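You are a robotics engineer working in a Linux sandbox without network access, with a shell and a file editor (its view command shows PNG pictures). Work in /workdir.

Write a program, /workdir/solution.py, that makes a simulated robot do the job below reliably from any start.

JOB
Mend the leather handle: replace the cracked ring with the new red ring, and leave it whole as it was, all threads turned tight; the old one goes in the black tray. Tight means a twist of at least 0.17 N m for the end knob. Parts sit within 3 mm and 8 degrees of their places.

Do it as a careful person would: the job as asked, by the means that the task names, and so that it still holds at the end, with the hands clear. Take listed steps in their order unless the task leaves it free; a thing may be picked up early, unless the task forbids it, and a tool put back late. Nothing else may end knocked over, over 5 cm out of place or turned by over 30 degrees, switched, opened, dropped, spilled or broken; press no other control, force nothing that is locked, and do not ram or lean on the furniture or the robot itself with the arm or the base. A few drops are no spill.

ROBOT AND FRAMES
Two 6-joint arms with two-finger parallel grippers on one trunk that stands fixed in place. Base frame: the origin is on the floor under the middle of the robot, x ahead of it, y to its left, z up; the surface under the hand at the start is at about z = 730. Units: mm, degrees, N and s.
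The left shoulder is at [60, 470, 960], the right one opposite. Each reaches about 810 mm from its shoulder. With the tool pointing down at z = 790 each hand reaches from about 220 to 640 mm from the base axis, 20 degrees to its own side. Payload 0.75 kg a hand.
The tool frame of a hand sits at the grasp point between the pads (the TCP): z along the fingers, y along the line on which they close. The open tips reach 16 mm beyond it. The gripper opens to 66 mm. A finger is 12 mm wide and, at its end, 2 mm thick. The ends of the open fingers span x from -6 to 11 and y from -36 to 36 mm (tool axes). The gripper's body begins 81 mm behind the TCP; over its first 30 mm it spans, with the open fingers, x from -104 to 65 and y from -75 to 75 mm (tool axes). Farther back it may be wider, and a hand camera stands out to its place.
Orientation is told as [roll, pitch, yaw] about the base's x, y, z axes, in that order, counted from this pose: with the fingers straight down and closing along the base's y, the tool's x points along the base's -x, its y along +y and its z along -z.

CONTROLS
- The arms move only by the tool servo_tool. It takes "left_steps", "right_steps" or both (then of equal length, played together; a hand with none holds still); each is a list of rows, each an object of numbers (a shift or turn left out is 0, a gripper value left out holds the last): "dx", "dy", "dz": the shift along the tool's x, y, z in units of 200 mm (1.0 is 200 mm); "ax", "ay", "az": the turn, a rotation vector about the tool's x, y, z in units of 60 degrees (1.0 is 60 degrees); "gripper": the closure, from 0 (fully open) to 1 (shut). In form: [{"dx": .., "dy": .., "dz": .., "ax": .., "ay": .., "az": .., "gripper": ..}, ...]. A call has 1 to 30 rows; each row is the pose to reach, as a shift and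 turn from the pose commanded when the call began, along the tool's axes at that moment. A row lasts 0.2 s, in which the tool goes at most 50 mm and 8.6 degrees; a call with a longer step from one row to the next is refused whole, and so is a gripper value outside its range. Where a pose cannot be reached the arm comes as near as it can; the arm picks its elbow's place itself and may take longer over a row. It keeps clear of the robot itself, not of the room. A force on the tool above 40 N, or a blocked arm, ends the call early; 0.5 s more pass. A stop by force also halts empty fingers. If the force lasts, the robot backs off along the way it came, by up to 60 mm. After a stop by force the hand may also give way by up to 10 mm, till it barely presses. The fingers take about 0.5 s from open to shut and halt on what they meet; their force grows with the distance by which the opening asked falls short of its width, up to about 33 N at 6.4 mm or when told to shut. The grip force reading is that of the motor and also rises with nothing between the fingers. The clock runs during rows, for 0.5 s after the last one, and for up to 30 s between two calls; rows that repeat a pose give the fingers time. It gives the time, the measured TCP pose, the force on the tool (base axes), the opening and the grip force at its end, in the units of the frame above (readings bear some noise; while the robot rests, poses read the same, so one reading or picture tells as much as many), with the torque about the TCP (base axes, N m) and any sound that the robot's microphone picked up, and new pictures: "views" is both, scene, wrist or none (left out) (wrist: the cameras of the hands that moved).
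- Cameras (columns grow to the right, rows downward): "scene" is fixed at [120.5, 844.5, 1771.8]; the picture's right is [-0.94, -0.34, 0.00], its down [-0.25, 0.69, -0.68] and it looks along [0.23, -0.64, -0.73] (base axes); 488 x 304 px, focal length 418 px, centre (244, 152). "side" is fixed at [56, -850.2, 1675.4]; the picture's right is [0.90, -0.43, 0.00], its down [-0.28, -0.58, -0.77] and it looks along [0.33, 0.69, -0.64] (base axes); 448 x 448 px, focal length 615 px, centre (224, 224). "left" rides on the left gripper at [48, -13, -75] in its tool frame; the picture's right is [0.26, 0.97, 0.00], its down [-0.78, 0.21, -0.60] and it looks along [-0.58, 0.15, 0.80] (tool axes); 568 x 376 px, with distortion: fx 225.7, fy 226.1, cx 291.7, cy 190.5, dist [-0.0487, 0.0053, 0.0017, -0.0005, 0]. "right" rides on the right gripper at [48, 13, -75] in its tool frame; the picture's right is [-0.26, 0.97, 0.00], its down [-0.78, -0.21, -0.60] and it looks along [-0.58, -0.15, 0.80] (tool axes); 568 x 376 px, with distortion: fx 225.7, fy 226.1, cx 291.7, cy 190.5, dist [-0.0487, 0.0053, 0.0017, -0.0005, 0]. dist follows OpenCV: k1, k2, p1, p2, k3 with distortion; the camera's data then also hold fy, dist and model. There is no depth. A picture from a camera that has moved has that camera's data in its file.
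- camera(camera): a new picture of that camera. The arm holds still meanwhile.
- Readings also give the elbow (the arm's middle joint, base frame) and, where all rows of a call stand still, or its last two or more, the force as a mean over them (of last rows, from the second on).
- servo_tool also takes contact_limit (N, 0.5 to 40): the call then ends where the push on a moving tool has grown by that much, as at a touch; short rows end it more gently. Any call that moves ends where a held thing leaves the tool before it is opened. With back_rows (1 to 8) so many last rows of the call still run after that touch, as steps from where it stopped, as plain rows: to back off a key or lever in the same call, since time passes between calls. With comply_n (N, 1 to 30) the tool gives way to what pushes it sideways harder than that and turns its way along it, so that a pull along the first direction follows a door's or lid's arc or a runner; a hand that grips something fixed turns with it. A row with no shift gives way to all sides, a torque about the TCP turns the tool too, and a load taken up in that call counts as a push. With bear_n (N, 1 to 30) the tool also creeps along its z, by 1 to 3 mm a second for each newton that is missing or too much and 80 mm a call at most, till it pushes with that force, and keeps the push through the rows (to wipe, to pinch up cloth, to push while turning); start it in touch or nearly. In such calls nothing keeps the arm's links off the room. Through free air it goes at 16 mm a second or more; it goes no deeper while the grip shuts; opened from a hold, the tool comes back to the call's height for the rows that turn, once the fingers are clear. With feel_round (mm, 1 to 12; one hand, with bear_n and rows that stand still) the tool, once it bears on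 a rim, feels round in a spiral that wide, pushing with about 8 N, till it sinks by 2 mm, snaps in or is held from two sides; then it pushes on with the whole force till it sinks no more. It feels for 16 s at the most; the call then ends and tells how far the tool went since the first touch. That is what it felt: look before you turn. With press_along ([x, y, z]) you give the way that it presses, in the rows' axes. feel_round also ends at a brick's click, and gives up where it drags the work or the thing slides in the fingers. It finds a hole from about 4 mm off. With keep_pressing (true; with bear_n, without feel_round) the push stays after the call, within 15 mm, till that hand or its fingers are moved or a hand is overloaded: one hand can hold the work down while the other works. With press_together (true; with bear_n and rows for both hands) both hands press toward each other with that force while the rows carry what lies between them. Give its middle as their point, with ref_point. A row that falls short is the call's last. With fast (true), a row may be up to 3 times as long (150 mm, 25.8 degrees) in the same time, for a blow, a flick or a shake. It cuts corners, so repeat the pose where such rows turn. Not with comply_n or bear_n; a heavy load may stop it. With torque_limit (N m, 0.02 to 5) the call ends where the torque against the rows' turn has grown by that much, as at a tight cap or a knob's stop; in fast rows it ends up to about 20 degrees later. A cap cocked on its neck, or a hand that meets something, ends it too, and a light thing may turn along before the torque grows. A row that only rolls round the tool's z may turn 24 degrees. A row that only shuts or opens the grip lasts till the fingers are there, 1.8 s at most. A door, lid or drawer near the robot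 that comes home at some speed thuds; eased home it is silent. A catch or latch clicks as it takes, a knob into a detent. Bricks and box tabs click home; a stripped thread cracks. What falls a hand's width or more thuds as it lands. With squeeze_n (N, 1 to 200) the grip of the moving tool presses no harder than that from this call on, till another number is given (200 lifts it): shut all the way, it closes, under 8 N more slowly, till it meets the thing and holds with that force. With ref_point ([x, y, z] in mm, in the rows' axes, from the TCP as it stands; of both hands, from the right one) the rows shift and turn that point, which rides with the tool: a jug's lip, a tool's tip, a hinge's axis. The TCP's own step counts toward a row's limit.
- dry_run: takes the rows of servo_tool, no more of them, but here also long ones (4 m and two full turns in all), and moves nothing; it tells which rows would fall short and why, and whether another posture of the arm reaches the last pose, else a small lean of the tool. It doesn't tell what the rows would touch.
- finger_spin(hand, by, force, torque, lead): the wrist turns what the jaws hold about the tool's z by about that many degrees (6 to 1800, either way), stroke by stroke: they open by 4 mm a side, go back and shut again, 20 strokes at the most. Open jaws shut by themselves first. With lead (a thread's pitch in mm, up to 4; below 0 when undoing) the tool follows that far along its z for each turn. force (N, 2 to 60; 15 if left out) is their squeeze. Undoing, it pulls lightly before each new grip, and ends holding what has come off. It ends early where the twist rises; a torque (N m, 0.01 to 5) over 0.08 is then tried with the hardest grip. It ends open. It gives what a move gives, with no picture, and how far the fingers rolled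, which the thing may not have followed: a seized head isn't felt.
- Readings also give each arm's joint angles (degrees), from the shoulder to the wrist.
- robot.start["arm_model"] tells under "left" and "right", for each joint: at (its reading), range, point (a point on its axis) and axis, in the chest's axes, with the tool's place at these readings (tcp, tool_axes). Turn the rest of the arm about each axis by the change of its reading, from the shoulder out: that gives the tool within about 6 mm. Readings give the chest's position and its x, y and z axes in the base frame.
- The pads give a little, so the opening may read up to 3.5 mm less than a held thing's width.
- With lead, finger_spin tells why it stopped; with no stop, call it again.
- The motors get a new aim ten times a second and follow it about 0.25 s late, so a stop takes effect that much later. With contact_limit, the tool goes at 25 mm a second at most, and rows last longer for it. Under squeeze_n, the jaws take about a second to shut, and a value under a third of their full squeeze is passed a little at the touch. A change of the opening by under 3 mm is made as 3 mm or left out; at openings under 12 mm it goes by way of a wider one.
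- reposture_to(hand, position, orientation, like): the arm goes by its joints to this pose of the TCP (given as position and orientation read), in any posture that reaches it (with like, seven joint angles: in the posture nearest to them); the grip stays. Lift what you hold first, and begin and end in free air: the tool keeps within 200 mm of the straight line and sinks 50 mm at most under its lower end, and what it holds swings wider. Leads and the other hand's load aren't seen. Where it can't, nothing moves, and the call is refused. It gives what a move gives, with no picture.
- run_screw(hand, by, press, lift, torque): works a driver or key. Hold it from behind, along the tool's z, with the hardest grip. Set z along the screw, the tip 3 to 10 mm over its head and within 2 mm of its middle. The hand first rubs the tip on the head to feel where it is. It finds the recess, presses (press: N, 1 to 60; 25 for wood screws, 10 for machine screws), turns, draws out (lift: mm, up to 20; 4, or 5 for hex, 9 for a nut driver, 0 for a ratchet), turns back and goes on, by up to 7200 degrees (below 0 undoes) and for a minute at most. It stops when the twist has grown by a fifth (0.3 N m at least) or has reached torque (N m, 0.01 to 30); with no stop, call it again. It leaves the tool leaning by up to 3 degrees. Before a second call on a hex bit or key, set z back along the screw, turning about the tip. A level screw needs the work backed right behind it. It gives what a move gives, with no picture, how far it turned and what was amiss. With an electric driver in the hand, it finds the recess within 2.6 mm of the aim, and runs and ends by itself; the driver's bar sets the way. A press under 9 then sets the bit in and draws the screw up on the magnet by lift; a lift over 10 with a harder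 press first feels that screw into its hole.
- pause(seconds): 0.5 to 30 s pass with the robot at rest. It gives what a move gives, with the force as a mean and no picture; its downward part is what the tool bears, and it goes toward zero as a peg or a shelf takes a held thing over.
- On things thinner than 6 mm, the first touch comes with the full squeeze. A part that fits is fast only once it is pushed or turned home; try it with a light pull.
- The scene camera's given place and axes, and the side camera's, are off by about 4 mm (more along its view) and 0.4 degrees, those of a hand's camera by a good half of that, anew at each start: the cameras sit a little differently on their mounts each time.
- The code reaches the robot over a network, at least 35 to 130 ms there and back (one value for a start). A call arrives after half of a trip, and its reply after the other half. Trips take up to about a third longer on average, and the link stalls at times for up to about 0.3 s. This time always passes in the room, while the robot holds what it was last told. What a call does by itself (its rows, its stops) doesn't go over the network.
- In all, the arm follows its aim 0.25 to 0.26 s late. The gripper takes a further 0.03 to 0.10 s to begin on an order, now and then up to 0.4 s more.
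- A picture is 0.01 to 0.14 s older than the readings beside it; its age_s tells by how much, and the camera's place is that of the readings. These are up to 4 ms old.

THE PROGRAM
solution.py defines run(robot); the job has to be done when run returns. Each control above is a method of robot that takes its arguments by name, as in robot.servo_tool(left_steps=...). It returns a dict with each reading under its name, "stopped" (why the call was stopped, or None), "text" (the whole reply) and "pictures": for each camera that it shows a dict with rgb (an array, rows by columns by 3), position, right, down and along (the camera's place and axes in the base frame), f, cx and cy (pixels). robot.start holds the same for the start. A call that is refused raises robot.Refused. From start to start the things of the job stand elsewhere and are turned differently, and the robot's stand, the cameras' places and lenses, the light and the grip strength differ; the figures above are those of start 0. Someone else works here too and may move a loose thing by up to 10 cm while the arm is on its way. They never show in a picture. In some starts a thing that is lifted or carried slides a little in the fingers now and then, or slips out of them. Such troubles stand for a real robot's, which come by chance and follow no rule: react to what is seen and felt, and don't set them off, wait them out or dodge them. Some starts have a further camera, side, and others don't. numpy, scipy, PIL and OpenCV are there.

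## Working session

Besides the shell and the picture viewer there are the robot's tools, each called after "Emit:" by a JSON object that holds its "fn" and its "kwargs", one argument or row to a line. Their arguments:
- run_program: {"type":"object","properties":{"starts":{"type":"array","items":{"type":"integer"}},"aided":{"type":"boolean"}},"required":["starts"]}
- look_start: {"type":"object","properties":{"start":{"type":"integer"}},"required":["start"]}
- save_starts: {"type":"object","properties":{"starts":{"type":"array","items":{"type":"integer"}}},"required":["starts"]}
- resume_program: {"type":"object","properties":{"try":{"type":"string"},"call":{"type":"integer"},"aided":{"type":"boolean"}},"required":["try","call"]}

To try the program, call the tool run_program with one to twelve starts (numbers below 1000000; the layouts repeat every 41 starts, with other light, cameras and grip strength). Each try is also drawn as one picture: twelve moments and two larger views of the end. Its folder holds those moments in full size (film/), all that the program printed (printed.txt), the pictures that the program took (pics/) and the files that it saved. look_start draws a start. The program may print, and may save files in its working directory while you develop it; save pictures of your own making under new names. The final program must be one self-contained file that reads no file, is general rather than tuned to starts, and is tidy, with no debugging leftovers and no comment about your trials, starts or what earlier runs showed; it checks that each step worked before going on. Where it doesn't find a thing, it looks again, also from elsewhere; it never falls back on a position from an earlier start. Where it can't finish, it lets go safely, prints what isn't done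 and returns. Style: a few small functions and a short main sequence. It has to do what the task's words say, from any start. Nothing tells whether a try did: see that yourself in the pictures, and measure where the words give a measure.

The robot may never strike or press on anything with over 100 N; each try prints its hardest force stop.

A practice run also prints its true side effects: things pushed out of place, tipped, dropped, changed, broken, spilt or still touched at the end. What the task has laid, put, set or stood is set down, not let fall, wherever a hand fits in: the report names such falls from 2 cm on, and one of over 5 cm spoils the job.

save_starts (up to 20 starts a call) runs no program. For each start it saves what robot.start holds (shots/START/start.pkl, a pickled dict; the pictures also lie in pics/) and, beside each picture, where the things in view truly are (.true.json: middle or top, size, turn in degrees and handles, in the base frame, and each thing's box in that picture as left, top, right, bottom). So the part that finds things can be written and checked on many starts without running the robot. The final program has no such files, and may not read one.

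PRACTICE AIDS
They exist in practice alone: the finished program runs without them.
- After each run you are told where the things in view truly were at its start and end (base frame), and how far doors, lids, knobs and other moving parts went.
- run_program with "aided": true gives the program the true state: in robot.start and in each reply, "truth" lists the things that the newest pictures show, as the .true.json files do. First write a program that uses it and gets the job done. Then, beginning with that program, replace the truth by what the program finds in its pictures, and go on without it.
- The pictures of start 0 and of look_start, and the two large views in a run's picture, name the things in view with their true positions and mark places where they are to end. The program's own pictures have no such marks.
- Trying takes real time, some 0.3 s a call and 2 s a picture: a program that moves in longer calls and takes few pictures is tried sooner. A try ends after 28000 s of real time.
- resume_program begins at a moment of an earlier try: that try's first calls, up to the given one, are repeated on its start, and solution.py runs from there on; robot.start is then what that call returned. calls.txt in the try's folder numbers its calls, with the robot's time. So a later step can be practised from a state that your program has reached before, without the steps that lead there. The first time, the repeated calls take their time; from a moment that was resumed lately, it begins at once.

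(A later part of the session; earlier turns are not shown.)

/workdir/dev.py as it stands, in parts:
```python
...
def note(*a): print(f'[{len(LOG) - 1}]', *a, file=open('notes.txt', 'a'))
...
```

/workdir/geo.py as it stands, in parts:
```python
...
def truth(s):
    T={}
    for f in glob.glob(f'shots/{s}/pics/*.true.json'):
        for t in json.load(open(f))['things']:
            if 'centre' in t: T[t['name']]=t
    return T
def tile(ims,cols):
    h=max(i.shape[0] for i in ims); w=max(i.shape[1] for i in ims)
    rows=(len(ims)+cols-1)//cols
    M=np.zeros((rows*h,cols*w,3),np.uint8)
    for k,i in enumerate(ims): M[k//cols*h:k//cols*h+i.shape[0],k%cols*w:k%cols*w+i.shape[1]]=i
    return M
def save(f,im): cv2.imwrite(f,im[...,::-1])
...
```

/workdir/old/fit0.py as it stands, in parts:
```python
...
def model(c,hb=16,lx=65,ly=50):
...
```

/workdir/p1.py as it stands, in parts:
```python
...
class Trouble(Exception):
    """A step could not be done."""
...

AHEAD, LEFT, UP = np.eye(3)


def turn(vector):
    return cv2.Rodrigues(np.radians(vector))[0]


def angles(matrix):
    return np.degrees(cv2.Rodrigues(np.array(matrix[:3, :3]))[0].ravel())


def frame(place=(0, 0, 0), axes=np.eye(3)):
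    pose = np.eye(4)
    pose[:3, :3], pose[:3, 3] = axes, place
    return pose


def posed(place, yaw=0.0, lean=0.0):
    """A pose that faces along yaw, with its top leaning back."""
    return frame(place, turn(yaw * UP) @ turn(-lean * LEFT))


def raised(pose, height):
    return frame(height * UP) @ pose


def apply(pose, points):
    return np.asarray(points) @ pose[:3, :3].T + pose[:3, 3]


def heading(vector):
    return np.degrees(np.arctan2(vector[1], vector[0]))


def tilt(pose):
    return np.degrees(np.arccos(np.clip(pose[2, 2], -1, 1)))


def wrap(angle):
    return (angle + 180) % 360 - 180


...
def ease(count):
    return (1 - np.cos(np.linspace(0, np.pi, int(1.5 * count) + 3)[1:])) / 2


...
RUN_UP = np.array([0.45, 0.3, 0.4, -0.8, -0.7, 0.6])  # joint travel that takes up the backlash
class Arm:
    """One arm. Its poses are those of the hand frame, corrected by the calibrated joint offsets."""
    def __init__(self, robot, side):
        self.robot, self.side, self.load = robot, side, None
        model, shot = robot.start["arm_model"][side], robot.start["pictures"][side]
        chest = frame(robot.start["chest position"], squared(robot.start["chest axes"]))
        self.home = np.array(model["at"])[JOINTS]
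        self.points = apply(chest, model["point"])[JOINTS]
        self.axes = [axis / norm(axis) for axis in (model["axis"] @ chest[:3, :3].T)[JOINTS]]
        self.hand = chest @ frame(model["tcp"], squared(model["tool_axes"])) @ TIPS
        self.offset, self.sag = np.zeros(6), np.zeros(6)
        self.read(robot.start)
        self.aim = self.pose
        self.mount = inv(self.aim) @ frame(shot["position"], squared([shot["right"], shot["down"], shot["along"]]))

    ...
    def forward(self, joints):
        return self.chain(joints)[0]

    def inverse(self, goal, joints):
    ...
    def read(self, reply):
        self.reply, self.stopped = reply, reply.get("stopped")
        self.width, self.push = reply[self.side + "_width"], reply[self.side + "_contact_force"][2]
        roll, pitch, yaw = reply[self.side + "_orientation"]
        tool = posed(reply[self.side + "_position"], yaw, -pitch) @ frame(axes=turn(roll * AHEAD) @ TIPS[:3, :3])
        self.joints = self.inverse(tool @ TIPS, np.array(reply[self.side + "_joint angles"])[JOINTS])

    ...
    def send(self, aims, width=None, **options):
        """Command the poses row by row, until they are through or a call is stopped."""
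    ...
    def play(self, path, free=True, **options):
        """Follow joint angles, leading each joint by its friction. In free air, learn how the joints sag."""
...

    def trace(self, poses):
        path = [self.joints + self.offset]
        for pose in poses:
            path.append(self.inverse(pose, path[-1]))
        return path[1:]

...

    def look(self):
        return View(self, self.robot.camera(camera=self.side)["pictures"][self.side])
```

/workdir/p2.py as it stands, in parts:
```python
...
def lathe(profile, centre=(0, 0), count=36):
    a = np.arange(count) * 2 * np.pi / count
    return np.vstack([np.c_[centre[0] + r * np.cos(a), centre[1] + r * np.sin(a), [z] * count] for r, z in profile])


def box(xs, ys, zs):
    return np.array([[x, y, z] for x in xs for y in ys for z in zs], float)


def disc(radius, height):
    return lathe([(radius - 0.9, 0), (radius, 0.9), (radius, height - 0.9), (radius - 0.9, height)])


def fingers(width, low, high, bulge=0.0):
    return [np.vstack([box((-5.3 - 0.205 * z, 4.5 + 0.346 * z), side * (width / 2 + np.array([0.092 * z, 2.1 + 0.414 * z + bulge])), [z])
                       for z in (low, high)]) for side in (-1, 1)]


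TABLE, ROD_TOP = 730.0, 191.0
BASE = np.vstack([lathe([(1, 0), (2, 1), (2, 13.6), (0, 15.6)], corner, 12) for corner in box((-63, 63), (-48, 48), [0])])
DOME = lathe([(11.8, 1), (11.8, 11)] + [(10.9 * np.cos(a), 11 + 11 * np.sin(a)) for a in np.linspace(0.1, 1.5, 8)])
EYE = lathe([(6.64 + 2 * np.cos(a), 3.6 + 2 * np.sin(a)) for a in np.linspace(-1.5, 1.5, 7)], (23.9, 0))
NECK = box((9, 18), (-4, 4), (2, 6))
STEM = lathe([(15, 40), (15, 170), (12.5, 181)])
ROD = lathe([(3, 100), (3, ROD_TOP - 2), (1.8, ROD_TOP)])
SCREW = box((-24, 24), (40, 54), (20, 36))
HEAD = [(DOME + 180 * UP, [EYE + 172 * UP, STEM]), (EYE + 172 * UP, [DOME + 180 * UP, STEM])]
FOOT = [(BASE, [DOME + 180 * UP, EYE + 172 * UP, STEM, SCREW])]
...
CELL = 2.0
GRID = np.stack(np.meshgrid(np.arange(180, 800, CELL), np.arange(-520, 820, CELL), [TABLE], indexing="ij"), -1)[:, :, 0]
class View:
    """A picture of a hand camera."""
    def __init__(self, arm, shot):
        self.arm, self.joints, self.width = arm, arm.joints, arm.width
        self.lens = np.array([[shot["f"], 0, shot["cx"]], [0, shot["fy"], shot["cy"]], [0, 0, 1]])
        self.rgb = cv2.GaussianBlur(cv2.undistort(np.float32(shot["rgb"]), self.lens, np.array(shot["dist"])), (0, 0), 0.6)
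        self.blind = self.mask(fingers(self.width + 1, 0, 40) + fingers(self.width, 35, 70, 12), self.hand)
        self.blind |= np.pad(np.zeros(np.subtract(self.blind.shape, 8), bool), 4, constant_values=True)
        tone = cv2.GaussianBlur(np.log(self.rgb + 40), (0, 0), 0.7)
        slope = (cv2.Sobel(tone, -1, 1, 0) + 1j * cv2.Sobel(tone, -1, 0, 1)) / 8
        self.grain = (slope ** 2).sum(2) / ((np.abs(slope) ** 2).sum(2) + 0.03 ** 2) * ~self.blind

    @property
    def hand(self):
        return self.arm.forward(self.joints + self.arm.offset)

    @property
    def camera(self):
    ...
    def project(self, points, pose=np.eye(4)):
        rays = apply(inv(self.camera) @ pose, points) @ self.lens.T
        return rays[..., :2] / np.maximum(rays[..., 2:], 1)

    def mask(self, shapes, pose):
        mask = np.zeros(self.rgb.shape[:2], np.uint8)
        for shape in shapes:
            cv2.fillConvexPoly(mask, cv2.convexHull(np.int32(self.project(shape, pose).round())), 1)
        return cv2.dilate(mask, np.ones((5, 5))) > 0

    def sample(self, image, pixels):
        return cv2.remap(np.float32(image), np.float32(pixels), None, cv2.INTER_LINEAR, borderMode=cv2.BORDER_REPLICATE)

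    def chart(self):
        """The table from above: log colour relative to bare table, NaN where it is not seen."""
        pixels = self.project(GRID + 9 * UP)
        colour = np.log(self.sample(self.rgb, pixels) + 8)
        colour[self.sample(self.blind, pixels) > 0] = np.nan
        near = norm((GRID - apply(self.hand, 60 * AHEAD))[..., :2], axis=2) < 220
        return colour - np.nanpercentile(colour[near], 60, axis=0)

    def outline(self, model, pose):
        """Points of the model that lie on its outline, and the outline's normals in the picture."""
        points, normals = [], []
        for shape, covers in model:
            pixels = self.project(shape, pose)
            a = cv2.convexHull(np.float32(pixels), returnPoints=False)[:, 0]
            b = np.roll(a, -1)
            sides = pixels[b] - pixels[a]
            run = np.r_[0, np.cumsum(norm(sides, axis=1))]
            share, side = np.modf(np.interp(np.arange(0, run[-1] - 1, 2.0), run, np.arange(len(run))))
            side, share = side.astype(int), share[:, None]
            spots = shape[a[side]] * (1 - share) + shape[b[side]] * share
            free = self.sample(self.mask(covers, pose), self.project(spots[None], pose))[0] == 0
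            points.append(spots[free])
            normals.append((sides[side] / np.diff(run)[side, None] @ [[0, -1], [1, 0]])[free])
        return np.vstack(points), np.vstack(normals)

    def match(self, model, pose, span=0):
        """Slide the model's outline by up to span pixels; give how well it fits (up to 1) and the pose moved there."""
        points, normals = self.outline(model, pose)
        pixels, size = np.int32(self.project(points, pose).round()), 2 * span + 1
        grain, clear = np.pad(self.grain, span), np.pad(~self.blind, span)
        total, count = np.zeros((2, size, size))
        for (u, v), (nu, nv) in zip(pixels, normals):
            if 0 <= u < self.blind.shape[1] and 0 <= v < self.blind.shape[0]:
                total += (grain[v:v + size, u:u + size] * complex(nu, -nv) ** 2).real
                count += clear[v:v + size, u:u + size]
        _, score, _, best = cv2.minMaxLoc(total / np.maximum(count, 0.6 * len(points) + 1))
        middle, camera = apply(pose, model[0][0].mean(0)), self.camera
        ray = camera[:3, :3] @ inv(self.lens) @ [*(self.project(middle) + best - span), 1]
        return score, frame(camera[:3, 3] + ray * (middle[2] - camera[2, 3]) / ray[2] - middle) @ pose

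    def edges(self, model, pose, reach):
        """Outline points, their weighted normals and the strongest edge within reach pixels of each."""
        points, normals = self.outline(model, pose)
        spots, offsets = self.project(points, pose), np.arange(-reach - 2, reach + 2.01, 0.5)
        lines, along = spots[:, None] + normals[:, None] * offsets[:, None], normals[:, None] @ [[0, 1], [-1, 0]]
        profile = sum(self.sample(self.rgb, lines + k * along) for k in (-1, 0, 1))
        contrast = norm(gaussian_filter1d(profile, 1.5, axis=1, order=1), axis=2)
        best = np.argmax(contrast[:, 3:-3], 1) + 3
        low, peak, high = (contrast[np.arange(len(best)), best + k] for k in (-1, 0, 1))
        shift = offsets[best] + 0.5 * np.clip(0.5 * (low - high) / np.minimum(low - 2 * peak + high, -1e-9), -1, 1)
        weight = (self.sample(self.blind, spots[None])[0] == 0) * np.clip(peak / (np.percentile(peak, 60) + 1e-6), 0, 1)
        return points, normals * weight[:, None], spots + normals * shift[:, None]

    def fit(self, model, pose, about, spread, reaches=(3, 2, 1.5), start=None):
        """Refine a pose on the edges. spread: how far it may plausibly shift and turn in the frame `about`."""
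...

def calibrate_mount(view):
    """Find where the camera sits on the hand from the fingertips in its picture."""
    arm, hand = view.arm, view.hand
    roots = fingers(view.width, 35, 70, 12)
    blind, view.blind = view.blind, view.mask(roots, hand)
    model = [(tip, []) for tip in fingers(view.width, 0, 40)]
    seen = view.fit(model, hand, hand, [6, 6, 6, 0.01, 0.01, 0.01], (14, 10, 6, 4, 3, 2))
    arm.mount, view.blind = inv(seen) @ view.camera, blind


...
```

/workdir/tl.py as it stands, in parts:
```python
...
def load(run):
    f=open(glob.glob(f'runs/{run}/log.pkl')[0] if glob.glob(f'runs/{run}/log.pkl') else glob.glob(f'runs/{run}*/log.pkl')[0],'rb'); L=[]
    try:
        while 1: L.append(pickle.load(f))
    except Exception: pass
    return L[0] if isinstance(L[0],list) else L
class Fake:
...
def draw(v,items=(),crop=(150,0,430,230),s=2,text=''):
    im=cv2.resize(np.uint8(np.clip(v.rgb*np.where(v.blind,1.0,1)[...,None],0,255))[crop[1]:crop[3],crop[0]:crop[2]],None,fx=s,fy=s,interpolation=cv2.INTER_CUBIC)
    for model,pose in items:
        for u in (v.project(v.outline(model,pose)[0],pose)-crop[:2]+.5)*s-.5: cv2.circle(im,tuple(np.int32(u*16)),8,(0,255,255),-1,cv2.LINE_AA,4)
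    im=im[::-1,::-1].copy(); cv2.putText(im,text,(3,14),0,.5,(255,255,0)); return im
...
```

View /workdir/v/b.png

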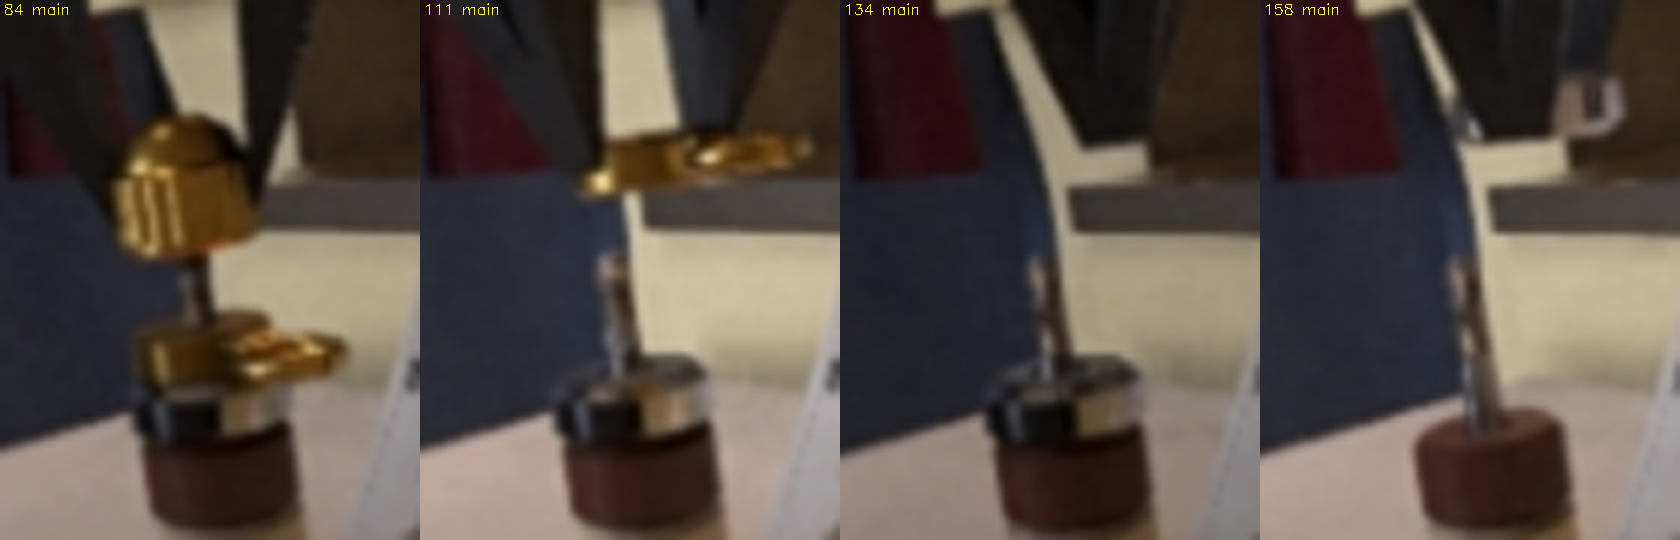

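```bash
cd /workdir && python3 - <<'E'
import pickle
for s in range(0,40,3):
    S=pickle.load(open(f'shots/{s}/start.pkl','rb')); print(s,S['left_position'],S['left_orientation'],S['right_position'],S['right_orientation'],S['chest position'],S['chest axes'][0])
E
python3 - <<'E'
s=open('/workdir/p1.py').read()
a=s.index("    def trace("); b=s.index("    def look(")
s=s[:a]+'''    def route(self, goals, pace, swing=8.0):
        """Joint angles along straight lines through the goals, turning the way that the wrist allows."""
        marks, path = [], [self.joints + self.offset]
        for pose in [self.pose] + goals:
            bearing = self.bearing(pose[:3, 3])
            marks.append(np.r_[pose[:3, 3], bearing + wrap(heading(pose[:3, 0]) - bearing), np.degrees(np.arcsin(pose[2, 0]))])
        for a, b in zip(marks, marks[1:]):
            for share in ease(max(norm((b - a)[:3]) / pace, norm((b - a)[3:]) / swing)):
                *place, yaw, lean = a + share * (b - a)
                path.append(self.inverse(posed(place, yaw, lean), path[-1]))
        return path[1:]

    def move(self, goal, pace=40.0, swing=8.0, **options):
        self.play(self.route([goal], pace, swing), fast=swing > 8, **options)

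    def settle(self, goal, tolerance=1.5, via=(), **options):
        """Come to rest at the goal, always from the same side of each joint's backlash."""
        *path, target = self.route([*via, goal], 44 if via else 25)
        path = [joints - RUN_UP * min(1, 2 / (len(path) - i)) for i, joints in enumerate(path)]
        for _ in range(6):
            self.play(path + [target - RUN_UP * share for share in (1, 0.55, 0.2, 0)], **options)
            if self.stopped:
                raise Trouble(f"the {self.side} hand met something")
            if norm((self.pose - goal)[:3, 3] * (1, 1, 0.7)) < tolerance or self.push > 12:
                return
            path, tolerance = [target - RUN_UP], tolerance * 1.1

    def travel(self, goal, tolerance=4.0, **options):
        """Go to the goal; if it is not close by, pass over the top of the handle."""
        start, via = self.pose, []
        if norm((goal - start)[:2, 3]) > 30 or norm(angles(goal @ inv(start))) > 20:
            via = [aloft(pose) for pose in (start, goal) if pose[2, 3] < CRUISE - 8]
        self.settle(goal, tolerance, via, **options)

    def press(self, depth):
        """Sink gently by up to that depth; tell whether something stopped the hand."""
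        goal = raised(self.pose, -depth)
        for _ in range(4):
            before = self.pose[2, 3]
            self.move(goal, 2.5, free=False, contact_limit=6)
            if not self.stopped or before - self.pose[2, 3] < 1:
                break
        return self.pose[2, 3] > goal[2, 3] + 2

    def grip(self, width):
        """Take any strain off the arm and set the opening."""
        self.load = None
        self.send([self.forward(self.joints - self.sag)] * 2, width)

'''+s[b:]
s=s.replace('''def apply(pose''','''def aloft(pose):
    return raised(pose, max(0, CRUISE - pose[2, 3]))


def apply(pose''')
s=s.replace("AHEAD, LEFT, UP = np.eye(3)","AHEAD, LEFT, UP = np.eye(3)\nTABLE = 730.0\nCRUISE = TABLE + 222")
s=s.replace("""        self.aim = self.pose
        self.mount = inv(self.aim) @""","""        self.aim = posed(self.pose[:3, 3] + 4 * UP)
        self.sag = self.joints - self.inverse(self.aim, self.joints)
        self.mount = inv(self.pose) @""").replace("self.offset, self.sag = np.zeros(6), np.zeros(6)","self.offset = np.zeros(6)")
open('/workdir/p1.py','w').write(s)

s=open('/workdir/p2.py').read()
s=s.replace("TABLE, ROD_TOP = 730.0, 191.0","ROD_TOP = 191.0")
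s=s.replace('''def disc(radius, height):
    return lathe([(radius - 0.9, 0), (radius, 0.9), (radius, height - 0.9), (radius - 0.9, height)])
''','''def disc(radius, height, bevel, centre=(0, 0), count=36):
    return lathe([(radius - bevel, 0), (radius, bevel), (radius, height - bevel), (radius - bevel, height)], centre, count)


def slab(length, width, height, rounding):
    corners = box((-1, 1), (-1, 1), [0]) * (length / 2 - rounding, width / 2 - rounding, 0)
    return np.vstack([disc(rounding, height, 1.2, corner, 12) for corner in corners])
''')
a=s.index("BASE = "); b=s.index("DOME =")
s=s[:a]+"BASE, TRAY = slab(130, 100, 15.6, 2), slab(120, 100, 14, 10)\n"+s[b:]
s=s.replace("EYE = lathe([(6.64 + 2 * np.cos(a), 3.6 + 2 * np.sin(a))","EYE = lathe([(6.55 + 2 * np.cos(a), 4 + 2 * np.sin(a))")
s=s.replace("ROD = lathe([(3, 100), (3, ROD_TOP - 2), (1.8, ROD_TOP)])\n","")
s=s.replace('''        weight = (self.sample(self.blind, spots[None])[0] == 0) * np.clip(peak / (np.percentile(peak, 60) + 1e-6), 0, 1)
''','''        usable = (self.sample(self.blind, spots[None])[0] == 0) & (peak >= np.maximum(low, high))
        weight = usable * np.clip(peak / (np.percentile(peak, 60) + 1e-6), 0, 1)
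''')
a=s.index("    def chart("); b=s.index("    def outline(")
s=s[:a]+'''    def tones(self, points):
        """Log colours at a grid of points, NaN where they are not seen."""
        pixels = self.project(points)
        return np.where(self.sample(self.blind, pixels)[..., None] > 0, np.nan, np.log(self.sample(self.rgb, pixels) + 8))

    def chart(self, points=GRID + 9 * UP):
        """Log colours relative to the bare table; by default of the whole table, as from above."""
        around = self.hand[:3, 3] * (1, 1, 0) + lathe([(r, TABLE) for r in range(30, 200, 10)])
        return self.tones(points) - np.nanpercentile(self.tones(around[None])[0], 65, axis=0)

'''+s[b:]
a=s.index("\n\ndef calibrate_mount(")
s=s[:a]+'''
    def track(self, models, pose, about, spread, span):
        """Fit a rigid thing whose pieces are first sought one by one; give the score of the worst piece and the pose."""
        def moved(x):
            return about @ frame(x[:3], turn(x[3:])) @ inv(about) @ pose

        marks = np.array([model[0][0].mean(0) for model in models])
        pixels = [self.project(mark, self.match(model, pose, span)[1]) for mark, model in zip(marks, models)]
        x = least_squares(lambda x: np.r_[(self.project(marks, moved(x)) - pixels).ravel(), 2 * x / spread], np.zeros(6)).x
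        found = self.fit(sum(models, []), pose, about, spread, (5, 4, 3, 2, 1.5), moved(x))
        return min(self.match(model, found)[0] for model in models), found

    def best(self, model, poses, span):
        return max((self.match(model, pose, span) for pose in poses), key=lambda found: found[0])


def peaks(field, inner, outer, least):
    """Places where a chart stands out from its surroundings by at least that much, the strongest first."""
    def mean(radius):
        size = (int(2 * radius / CELL) | 1,) * 2
        return cv2.blur(np.nan_to_num(field), size) / np.maximum(cv2.blur(np.float32(np.isfinite(field)), size), 0.5)

    contrast, found = mean(inner) - mean(outer), []
    while contrast.max() > least and len(found) < 12:
        place = GRID[np.unravel_index(contrast.argmax(), contrast.shape)]
        found.append((contrast.max(), place))
        contrast[norm(GRID - place, axis=2) < outer] = 0
    return found


def calibrate_mount(view):
    """Find where the camera sits on the hand from the fingertips in its picture."""
    hand, roots = view.hand, fingers(view.width, 35, 70, 12)
    view.hide([])
    tips = [[(tip, roots)] for tip in fingers(view.width, 0, 40)]
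    score, seen = view.track(tips, hand, hand, np.array([6, 6, 6, 0.01, 0.01, 0.01]), 22)
    if score > 0.5:
        view.arm.mount = inv(seen) @ view.camera
    return score > 0.5


def calibrate_joints(arm, sights, vice, doubt):
    """Find the joint offsets under which all sights show the same upright handle; give the vice's pose."""
    def placed(x):
        return vice @ posed((x[6], x[7], 0), x[8])

    def misfit(x):
        arm.offset, misses = x[:6], [x / np.array([1.5] * 6 + [doubt, doubt, doubt / 3])]
        for view, seen in sights:
            miss = raised(inv(placed(x)), -190) @ view.camera @ seen @ frame(190 * UP)
            misses.append(np.r_[miss[:3, 3], 2 * angles(miss)] / (norm(apply(seen, 190 * UP)) / 200) ** 2)
        return np.concatenate(misses)

    x = least_squares(misfit, np.zeros(9) + 0.01, diff_step=1e-2).x
    arm.offset = x[:6]
    return placed(x)


def sight_handle(view, guess, span=60):
    return view.track([FOOT, HEAD], guess, raised(guess, 190), np.array([16, 16, 16, 6, 6, 6]), span)


def find_vice(view):
    """The green vice with the handle in it, roughly; None if the picture does not show it."""
    for _, place in peaks(view.chart() @ (-1, 1, 0), 45, 100, 0.06)[:3]:
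        _, pose = view.best(FOOT, [posed(place, yaw) for yaw in range(0, 180, 5)], 16)
        score, pose = max((sight_handle(view, pose @ posed(0, yaw), 25) for yaw in (0, 180)), key=lambda found: found[0])
        if score > 0.45:
            return pose
    return None
'''
s=s.replace('''        self.blind = self.mask(fingers(self.width + 1, 0, 40) + fingers(self.width, 35, 70, 12), self.hand)
        self.blind |= np.pad(np.zeros(np.subtract(self.blind.shape, 8), bool), 4, constant_values=True)
''','').replace(''' + 0.03 ** 2) * ~self.blind
''',''' + 0.03 ** 2)
        self.hide(fingers(self.width, 0, 40) + fingers(self.width, 35, 70, 12))

    def hide(self, shapes):
        """Ignore the picture's border and what these shapes of the hand cover."""
        self.blind = np.pad(self.mask(shapes, self.hand)[4:-4, 4:-4], 4, constant_values=True)
''').replace("np.pad(self.grain, span)","np.pad(self.grain * ~self.blind, span)")
open('/workdir/p2.py','w').write(s)
E
cd /workdir; cat > t3.py <<'E'
from tl import *
import time
ims=[];ch=[]
for s in range(40):
    L=[pickle.load(open(f'shots/{s}/start.pkl','rb'))]; T=truth(s); o=[]
    for side in('left','right'):
        a=Arm(Fake(L),side); v=View(a,L[0]['pictures'][side]); m=a.mount.copy(); ok=calibrate_mount(v); v=View(a,L[0]['pictures'][side])
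        t=time.time(); p=find_vice(v)
        o+=['|',ok,(a.mount-m)[:3,3],None if p is None else (p[:3,3]-[*T['handle vice']['centre'][:2],730],int(wrap(heading(p[:3,0])-T['handle vice']['yaw'])),int(tilt(p)),round(min(v.match(m,p)[0] for m in(FOOT,HEAD)),2)),round(time.time()-t,1)]
        if p is None: ims.append(draw(v,(),(0,0,568,376),.8,f'{s} {side}'))
        if s<2: ch.append(np.uint8(np.clip(np.exp(np.nan_to_num(v.chart(),nan=-9))*150,0,255))[::-1,::-1])
    print(s,*o)
save('v/a.png',tile(ims[:12],4)); save('v/b.png',tile(ch,2))
E
rm -f v/?.png; python3 t3.py
```

```text
0 [312.6, 167.7, 1074.4] [0.9, 0.7, -0.1] [324.4, -138.3, 1052.8] [-0.9, 0.8, 0.2] [-0.1, -0.1, 959.9] [1.0, 0.0, 0.0]
3 [312.4, 400.4, 1172.5] [0.3, 1.0, 0.0] [394.6, -469.7, 1034.4] [0.1, 1.0, -0.4] [-0.0, -0.1, 960.0] [1.0, 0.0, 0.0]
6 [305.8, 341.9, 1105.3] [0.5, 1.0, 0.0] [287.2, -5.4, 1051.0] [-1.3, 0.7, 0.5] [-0.1, -0.0, 959.9] [1.0, 0.0, 0.0]
9 [319.2, 271.9, 1130.8] [0.7, 0.8, -0.1] [281.9, -57.9, 1051.5] [-1.2, 0.7, 0.5] [0.2, -0.2, 960.0] [1.0, 0.0004, 0.0]
12 [310.8, 170.8, 1119.2] [1.0, 0.7, -0.1] [281.2, -62.1, 1085.9] [-1.2, 0.7, 0.4] [-0.1, -0.1, 960.1] [1.0, 0.0, 0.0]
15 [294.6, 196.4, 1120.3] [0.9, 0.8, -0.2] [325.3, -136.6, 1052.6] [-1.0, 0.7, 0.2] [0.1, -0.1, 960.1] [1.0, 0.0, 0.0]
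18 [344.4, 237.7, 1081.6] [0.8, 1.1, -0.1] [282.5, -57.5, 1052.0] [-1.1, 0.7, 0.3] [0.0, -0.1, 960.0] [1.0, 0.0, 0.0]
21 [325.0, 140.0, 1052.3] [1.0, 0.8, -0.1] [315.5, -159.5, 1052.6] [-1.0, 0.8, 0.2] [0.2, 0.1, 959.9] [1.0, 0.0, 0.0]
24 [335.0, 251.9, 1102.6] [0.7, 0.8, 0.0] [283.9, -50.9, 1076.0] [-1.3, 0.7, 0.4] [0.0, -0.1, 959.9] [1.0, 0.0, 0.0]
27 [376.7, 308.2, 1106.2] [0.5, 1.0, 0.0] [286.7, -11.4, 1051.0] [-1.2, 0.7, 0.6] [0.3, -0.1, 959.7] [1.0, 0.0, 0.0]
30 [297.2, 295.4, 1174.2] [0.7, 0.9, 0.0] [282.8, -52.9, 1051.5] [-1.1, 0.6, 0.3] [-0.0, -0.1, 960.1] [1.0, 0.0004, 0.0]
33 [284.3, 212.3, 1123.2] [1.0, 0.8, -0.1] [287.4, -4.1, 1051.4] [-1.2, 0.6, 0.5] [0.1, 0.1, 960.1] [1.0, 0.0004, 0.0]
36 [309.9, 171.7, 1105.2] [1.0, 0.9, 0.0] [282.8, -52.9, 1051.5] [-1.2, 0.6, 0.4] [0.1, 0.1, 960.0] [1.0, 0.0004, 0.0]
39 [307.8, 175.3, 1112.4] [0.9, 0.8, -0.2] [285.4, -34.9, 1051.0] [-1.3, 0.7, 0.4] [-0.1, -0.1, 960.2] [1.0, 0.0, 0.0]
0 | True [-0.6  0.5  3.2] None 0.5 | True [-5.7 -0.5  3.4] (array([ 197.7, -188.4,  -32.8]), -175, 13, 0.57) 0.2
1 | True [-0.9  0.9  1.3] (array([-2.3, -0.5, -1.6]), 0, 1, 0.78) 0.2 | True [-1.1 -1.7 -1.6] None 0.3
2 | True [-0.7 -0.4  1.2] (array([-15.9,  -9.8,  -4.8]), 0, 3, 0.68) 0.3 | True [ 0.1 -1.  -1.1] None 0.0
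3 | True [0.5 0.6 2.2] (array([ -4.1, -35.8,  11.2]), -1, 3, 0.76) 0.2 | True [-0.6  0.   1.3] None 0.0
4 | True [-0.1  1.6  0.2] (array([-1.4,  8.6, -6.3]), 0, 1, 0.77) 0.2 | True [-0.8 -0.8 -2.9] (array([ 302.4, -216.2,   -1.3]), -90, 12, 0.72) 0.4
5 | True [-1.9 -0.6  0.4] None 0.5 | True [-0.7 -1.3  0.6] (array([ 240.6, -277. ,  -21.4]), -6, 3, 0.67) 0.3
6 | True [ 1.8  1.1 -3. ] (array([-11.1,  15.4,  -5.1]), -1, 3, 0.74) 0.2 | True [-5.6 -2.2  1. ] (array([193. , -93.5,  25.5]), 97, 12, 0.68) 0.2
7 | True [2.8 0.9 2.1] None 0.2 | True [-3.  -0.2  0.6] None 0.3
8 | True [1.7 1.9 1. ] None 0.2 | True [-2.8 -1.8 -1. ] (array([ 289.5, -123. ,   -1.1]), -70, 15, 0.77) 0.2
9 | True [ 3.1  0.4 -0.6] (array([ 23.8,  -4.6, -20.5]), -88, 5, 0.51) 0.2 | True [ 3.4 -4.3 -6.8] (array([ 272.8, -243.7,   -7.8]), -68, 10, 0.65) 0.4
10 | True [-2.1 -0.6  3.4] None 0.4 | True [-2.2  0.5  1.4] (array([189.1, -86.5,  49.3]), -179, 8, 0.61) 0.2
11 | True [1.1 2.1 0.1] (array([-14.1,  10.6,   5.6]), -178, 7, 0.58) 0.2 | True [ 2.5  1.3 -3.6] None 0.2
12 | True [ 1.3 -0.6  0.8] None 0.3 | True [-1.5 -1.7 -0.4] None 0.2
13 | True [ 3.6  0.9 -3.4] (array([ -5.5, -17.2,   6.2]), 0, 2, 0.68) 0.2 | True [ 2.6  1.  -1.5] (array([255.5, -25.8, -34.7]), -179, 11, 0.69) 0.2
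14 | True [-0.7  0.8  3.2] (array([-9.3,  3.8, -4.2]), 2, 2, 0.81) 0.5 | True [-5.9 -0.3 -1.3] (array([ 216.7, -135.4,   38.4]), 83, 9, 0.6) 0.3
15 | True [ 0.4 -2.3  1.4] None 0.5 | True [-5.4  0.4  3.8] (array([ 287.9, -216.3,   -0.4]), -89, 11, 0.63) 0.2
16 | True [ 0.4 -2.8  3. ] None 0.2 | True [0.7 1.6 0.7] (array([ 278.2, -146.3,   -6.8]), -80, 16, 0.73) 0.3
17 | True [0.1 1.2 4. ] (array([-28.6, -42. ,  30.2]), 175, 5, 0.54) 0.2 | True [-4.3 -1.3  1.2] None 0.2
18 | True [1.4 2.2 4.5] None 0.2 | True [ 0.5 -1.  -0.9] None 0.4
19 | True [ 1.1  1.7 -3.2] None 0.0 | True [-0.7 -0.2 -3.3] (array([ 324.9, -211.5,  -25.7]), -82, 11, 0.64) 0.2
20 | True [ 4.  -1.3 -2.5] (array([-32. ,  -0.2,  -1.8]), -1, 6, 0.74) 0.2 | True [-2.3 -0.3  0.6] (array([ 185.2, -129.1,   35.7]), 4, 12, 0.49) 0.2
21 | True [ 4.  -0.6  1.2] (array([-14.3,  -0.8,  -1.8]), -2, 1, 0.81) 0.5 | True [ 1.   0.3 -3.3] None 0.2
22 | True [0.  0.9 3.6] None 0.5 | True [ 1.  -1.8 -3.2] (array([ 322.1, -257.8,   -8.8]), -92, 5, 0.67) 0.3
23 | True [-0.8  1.   4.2] (array([ 5.6, -2.8, -3.3]), -1, 1, 0.82) 0.2 | True [-0.2 -0.9 -2.5] None 0.0
24 | True [ 0.5 -3.5  0.5] (array([22.9, -9.2,  5. ]), 6, 3, 0.63) 0.2 | True [-2.3 -0.5 -0.8] (array([247. , -32.6,  17.6]), 91, 22, 0.49) 0.2
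25 | True [-0.6  2.1  4.3] None 0.2 | True [-1.2  0.5 -2.3] None 0.3
26 | True [ 0.9 -0.2 -0.4] (array([215.1,  -8.7,  53.7]), -106, 18, 0.56) 0.5 | True [ 0.  -0.2  1.5] None 0.0
27 | True [2.6 1.9 3.7] (array([-6.2, 22.3, -6.7]), 179, 5, 0.79) 0.2 | True [-2.4 -0.2  1. ] (array([151.7, -72.8,  40.8]), -10, 14, 0.45) 0.2
28 | True [ 2.8 -1.8 -1.4] None 0.4 | True [-1.9  2.  -1. ] (array([ 261.3, -131.3,    1.2]), 178, 16, 0.63) 0.2
29 | True [ 1.2 -1.4 -0.3] (array([11.9, 14.5, -5.8]), -178, 2, 0.78) 0.2 | True [ 0.3  0.1 -3.2] None 0.0
30 | True [-1.5 -2.   1.4] (array([-23.9, -22.5,   3. ]), 0, 4, 0.8) 0.2 | True [-1.7 -1.1 -0.4] (array([ 192.5, -202.5,   45.3]), -13, 11, 0.47) 0.4
31 | True [ 0.3 -0.7  0.9] None 0.2 | True [-3.  -1.5  1.6] (array([ 225.7, -204.4,   10.8]), 176, 2, 0.6) 0.2
32 | True [0.3 0.7 2. ] None 0.2 | True [-0.8  1.3  1.6] None 0.2
33 | True [ 0.7  1.4 -3.1] (array([-21.2,  -0.7, -10.7]), 1, 2, 0.64) 0.3 | True [ 1.  -0.1 -3.8] (array([ 229.4, -119.4,   24.5]), 88, 5, 0.61) 0.2
34 | True [-2.1 -1.4  0.5] None 0.2 | True [-4.  -0.6  1.1] (array([ 227.3, -179.1,  -15. ]), -167, 14, 0.47) 0.2
35 | True [1.  0.  1.4] (array([-7.8,  1.6, -6.6]), 1, 0, 0.82) 0.2 | True [ 0.4 -1.5 -1.6] None 0.3
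36 | True [-0.4 -0.1  1.5] (array([ 1.9, -0.6,  3.9]), 0, 0, 0.84) 0.3 | True [-2.9  0.4  1.4] (array([175.9, -65.1,  38.5]), -174, 9, 0.46) 0.3
37 | True [0.8 0.4 1.8] (array([24.4,  4.4,  0.5]), 178, 11, 0.54) 0.2 | True [-2.4 -1.2 -2.9] None 0.3
38 | True [-3.1  0.6  4.8] None 0.2 | True [-1.7 -1.   0.3] None 0.3
39 | True [ 0.4 -0.7 -1.4] None 0.2 | True [-2.1 -1.7  3.2] (array([ 269. , -176.7,  -11.4]), -82, 9, 0.75) 0.2
```

View /workdir/v/b.png

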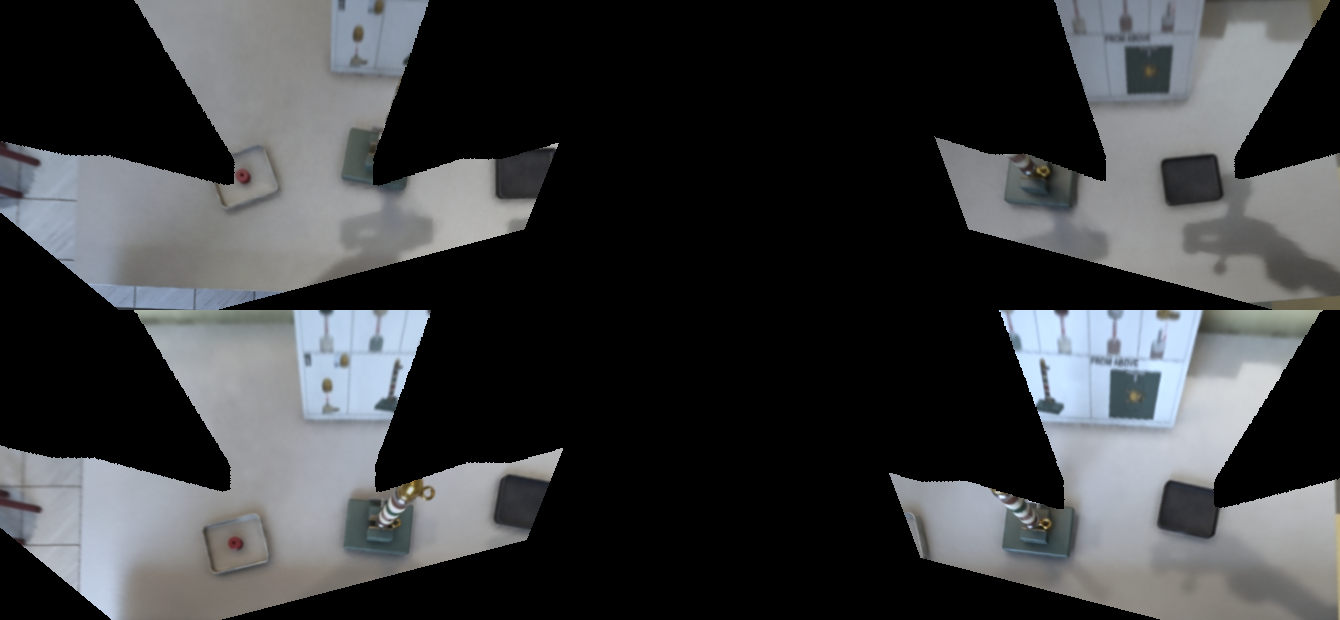

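```bash
cd /workdir && python3 - <<'E'
s=open('p2.py').read()
a=s.index("def sight_handle(")
s=s[:a]+'''def sight_handle(view, guess, span=60):
    """How well the picture shows the whole handle near the guess, and the vice's pose in it."""
    score, pose = view.track([FOOT, HEAD], guess, raised(guess, 190), np.array([16, 16, 16, 6, 6, 6]), span)
    brass = [view.tint(apply(pose, spots)) @ (0.5, 0.5, -1) for spots in (lathe([(7, 191)]), lathe([(6.5, 176)], (23.9, 0)))]
    return score * (min(brass) > 0.15), pose


class Part:
    """A piece of the handle. Its frame sits in the middle of its underside; the pads take it at the height `hold`."""

    def __init__(self, name, seat, hue, radius=12.5, height=14.0, bevel=1.2, hold=7.0):
        self.name, self.seat, self.hue, self.radius, self.height, self.hold = name, seat, hue, radius, height, hold
        self.pose = self.held = None  # where it lies loose, and how it sits in the hand
        self.body = DOME if name == "knob" else disc(radius, height, bevel)
        self.model = [(self.body, [NECK] if name == "lug" else [])]
        if name != "knob":
            self.model += 2 * [(lathe([(3.5, height)]), [])]
        if name == "lug":
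            self.model += [(EYE, [self.body, NECK]), (lathe([(4.6, 4)], (23.9, 0)), [])]
        if name == "ferrule":
            self.model += [(lathe([(radius - bevel, height)]), [])]

    def middle(self, pose):
        return apply(pose, self.height / 2 * UP)

    def resting(self, place, yaw=0.0, lean=0.0):
        """Its pose with its middle over the place and its lowest point at that height."""
        pose = posed(0, yaw, lean)
        return frame(place - np.r_[self.middle(pose)[:2], apply(pose, self.body)[:, 2].min()]) @ pose

    def shows(self, view, pose):
        """Whether outline and colour in the picture agree with the part at that pose."""
        hue = -np.diff(view.tint(self.middle(pose) + lathe([(7, 2)])))
        note(self.name, 'shows', round(view.match(self.model, pose)[0], 2), np.round(hue, 2).tolist(), pose[:3, 3], int(tilt(pose)))  # DEV
        return view.match(self.model, pose)[0] > 0.35 and norm(hue - self.hue) < 0.2 + 0.45 * norm(self.hue)
'''
s=s.replace('''    def outline(self''','''    def tint(self, points):
        return np.median(np.nan_to_num(self.chart(points[None])[0]), axis=0)

    def outline(self''')
open('p2.py','w').write(s)
E
cat > t4.py <<'E'
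from tl import *
import tl; tl.note=print
L=load('009')
P=dict(knob=Part('knob',180,0,11.8,22),lug=Part('lug',172,0,11.3,8,.6),ferrule=Part('ferrule',162,0,13.3,10,1.9),ring=Part('ring',0,0))
ims=[]
for i,n,xy,z in [(95,'knob',(430,560),0),(97,'knob',(430,560),0),(117,'lug',(370,560),0),(119,'lug',(370,560),0),(165,'ferrule',(370,500),0),(167,'ferrule',(370,500),0),(188,'ring',(430,270),14),(214,'ring',(365,275),0),(238,'ring',(305,265),0),(216,'ring',(345,383),4)]:
    v=view(L,i); p=P[n]; s,q=v.match(p.model,posed([*xy,730+z],20),15)
    f=v.fit(p.model,q,raised(q,p.height/2),[10,10,10,1,1,10]); print(i,round(s,2),'lying',round(v.best(p.model,[p.resting(q[:3,3],y,90) for y in range(0,360,15)],15)[0],2),'bare',round(v.match(p.model,frame([-25,25,0])@q,10)[0],2),end=' '); p.shows(v,f)
    ims.append(draw(v,[(p.model,f)],(230,50,350,190),3))
for i,n,h in [(88,'knob',4),(110,'lug',2),(157,'ferrule',1),(206,'ring',4),(231,'ring',4),(253,'ring',6.5)]:
    v=view(L,i); p=P[n]; 
    g=v.hand@frame(-h*UP); s,q=v.match(p.model,g,15)
    f=v.fit(p.model,g,v.hand@frame(3*UP),[4,1,3,1,4,10],start=q); r=inv(v.hand)@f; print(i,n,r[:3,3],angles(r),end=' '); p.shows(v,f)
vice=posed([355.8,107.5,730.1],-90)
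for i in (4,6,8,11,13):
    v=view(L,i); v.arm.offset=L[100]['offset']; v.arm.mount=view(L,102).arm.mount; s,p=sight_handle(v,frame([8,-9,4])@vice); print(i,round(s,2),sight_handle(v,vice@posed(0,180))[0],[round(v.tint(apply(p, spots)) @ (0.5, 0.5, -1),2) for spots in (lathe([(7, 191)]), lathe([(6.5, 176)], (23.9, 0)))])
E
python3 t4.py
```

```text
95 0.84 lying 0.76 bare 0.05 knob shows 0.84 [0.23999999463558197, 0.7699999809265137] [430.5 559.1 729.4] 0
97 0.85 lying 0.75 bare 0.09 knob shows 0.83 [0.20999999344348907, 0.800000011920929] [430.6 559.2 721.7] 0
117 0.78 lying 0.41 bare 0.02 lug shows 0.79 [0.3199999928474426, 0.949999988079071] [373.1 556.4 728.2] 0
119 0.72 lying 0.63 bare 0.09 lug shows 0.71 [0.3199999928474426, 0.8600000143051147] [371.5 556.1 732.4] 0
165 0.44 lying 0.48 bare 0.04 ferrule shows 0.45 [0.07999999821186066, 0.10999999940395355] [371.8 495.4 729.1] 0
167 0.76 lying 0.64 bare 0.05 ferrule shows 0.74 [0.019999999552965164, 0.05000000074505806] [371.6 495.9 725.4] 0
188 0.93 lying 0.56 bare 0.02 ring shows 0.94 [0.23999999463558197, 0.15000000596046448] [430.6 267.2 743.5] 0
214 0.92 lying 0.58 bare 0.11 ring shows 0.93 [-0.11999999731779099, 0.12999999523162842] [363.8 270.3 731.2] 0
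238 0.77 lying 0.5 bare 0.03 ring shows 0.77 [0.05000000074505806, 0.10000000149011612] [305.6 262.6 729. ] 1
216 0.94 lying 0.77 bare 0.2 ring shows 0.93 [0.8700000047683716, -0.07999999821186066] [341.9 382.5 735.5] 0
88 knob [-0.6  0.1 -4.6] [-0.5  1.4  2.8] knob shows 0.76 [0.25, 0.8600000143051147] [365.7  95.6 932.7] 1
110 lug [-1.5 -0.4 -1.7] [-0.8 -0.3  0.9] lug shows 0.8 [0.20000000298023224, 0.800000011920929] [354.9  92.9 933. ] 0
157 ferrule [-1.7 -0.3  0.4] [-0.6  2.6  2.1] ferrule shows 0.7 [-0.03999999910593033, -0.05999999865889549] [365.3  96.4 938.5] 2
206 ring [-0.4 -0.1 -5.3] [ 0.3 -2.5  0.5] ring shows 0.65 [-0.33000001311302185, 0.10999999940395355] [365.8  95.1 933. ] 2
231 ring [-1.2 -0.2 -5.3] [ 0.6 -2.2 -1.1] ring shows 0.84 [0.029999999329447746, 0.03999999910593033] [364.8  96.5 933.4] 2
253 ring [-0.7 -0.1 -7.4] [ 0.4 -2.5  1.6] ring shows 0.7 [0.23999999463558197, -0.009999999776482582] [365.3  94.7 933. ] 2
4 0.7 0.0 [np.float64(0.77), np.float64(0.56)]
6 0.76 0.0 [np.float64(0.85), np.float64(0.76)]
8 0.77 0.0 [np.float64(0.91), np.float64(0.85)]
11 0.71 0.0 [np.float64(0.77), np.float64(0.68)]
13 0.77 0.0 [np.float64(0.86), np.float64(0.8)]
```

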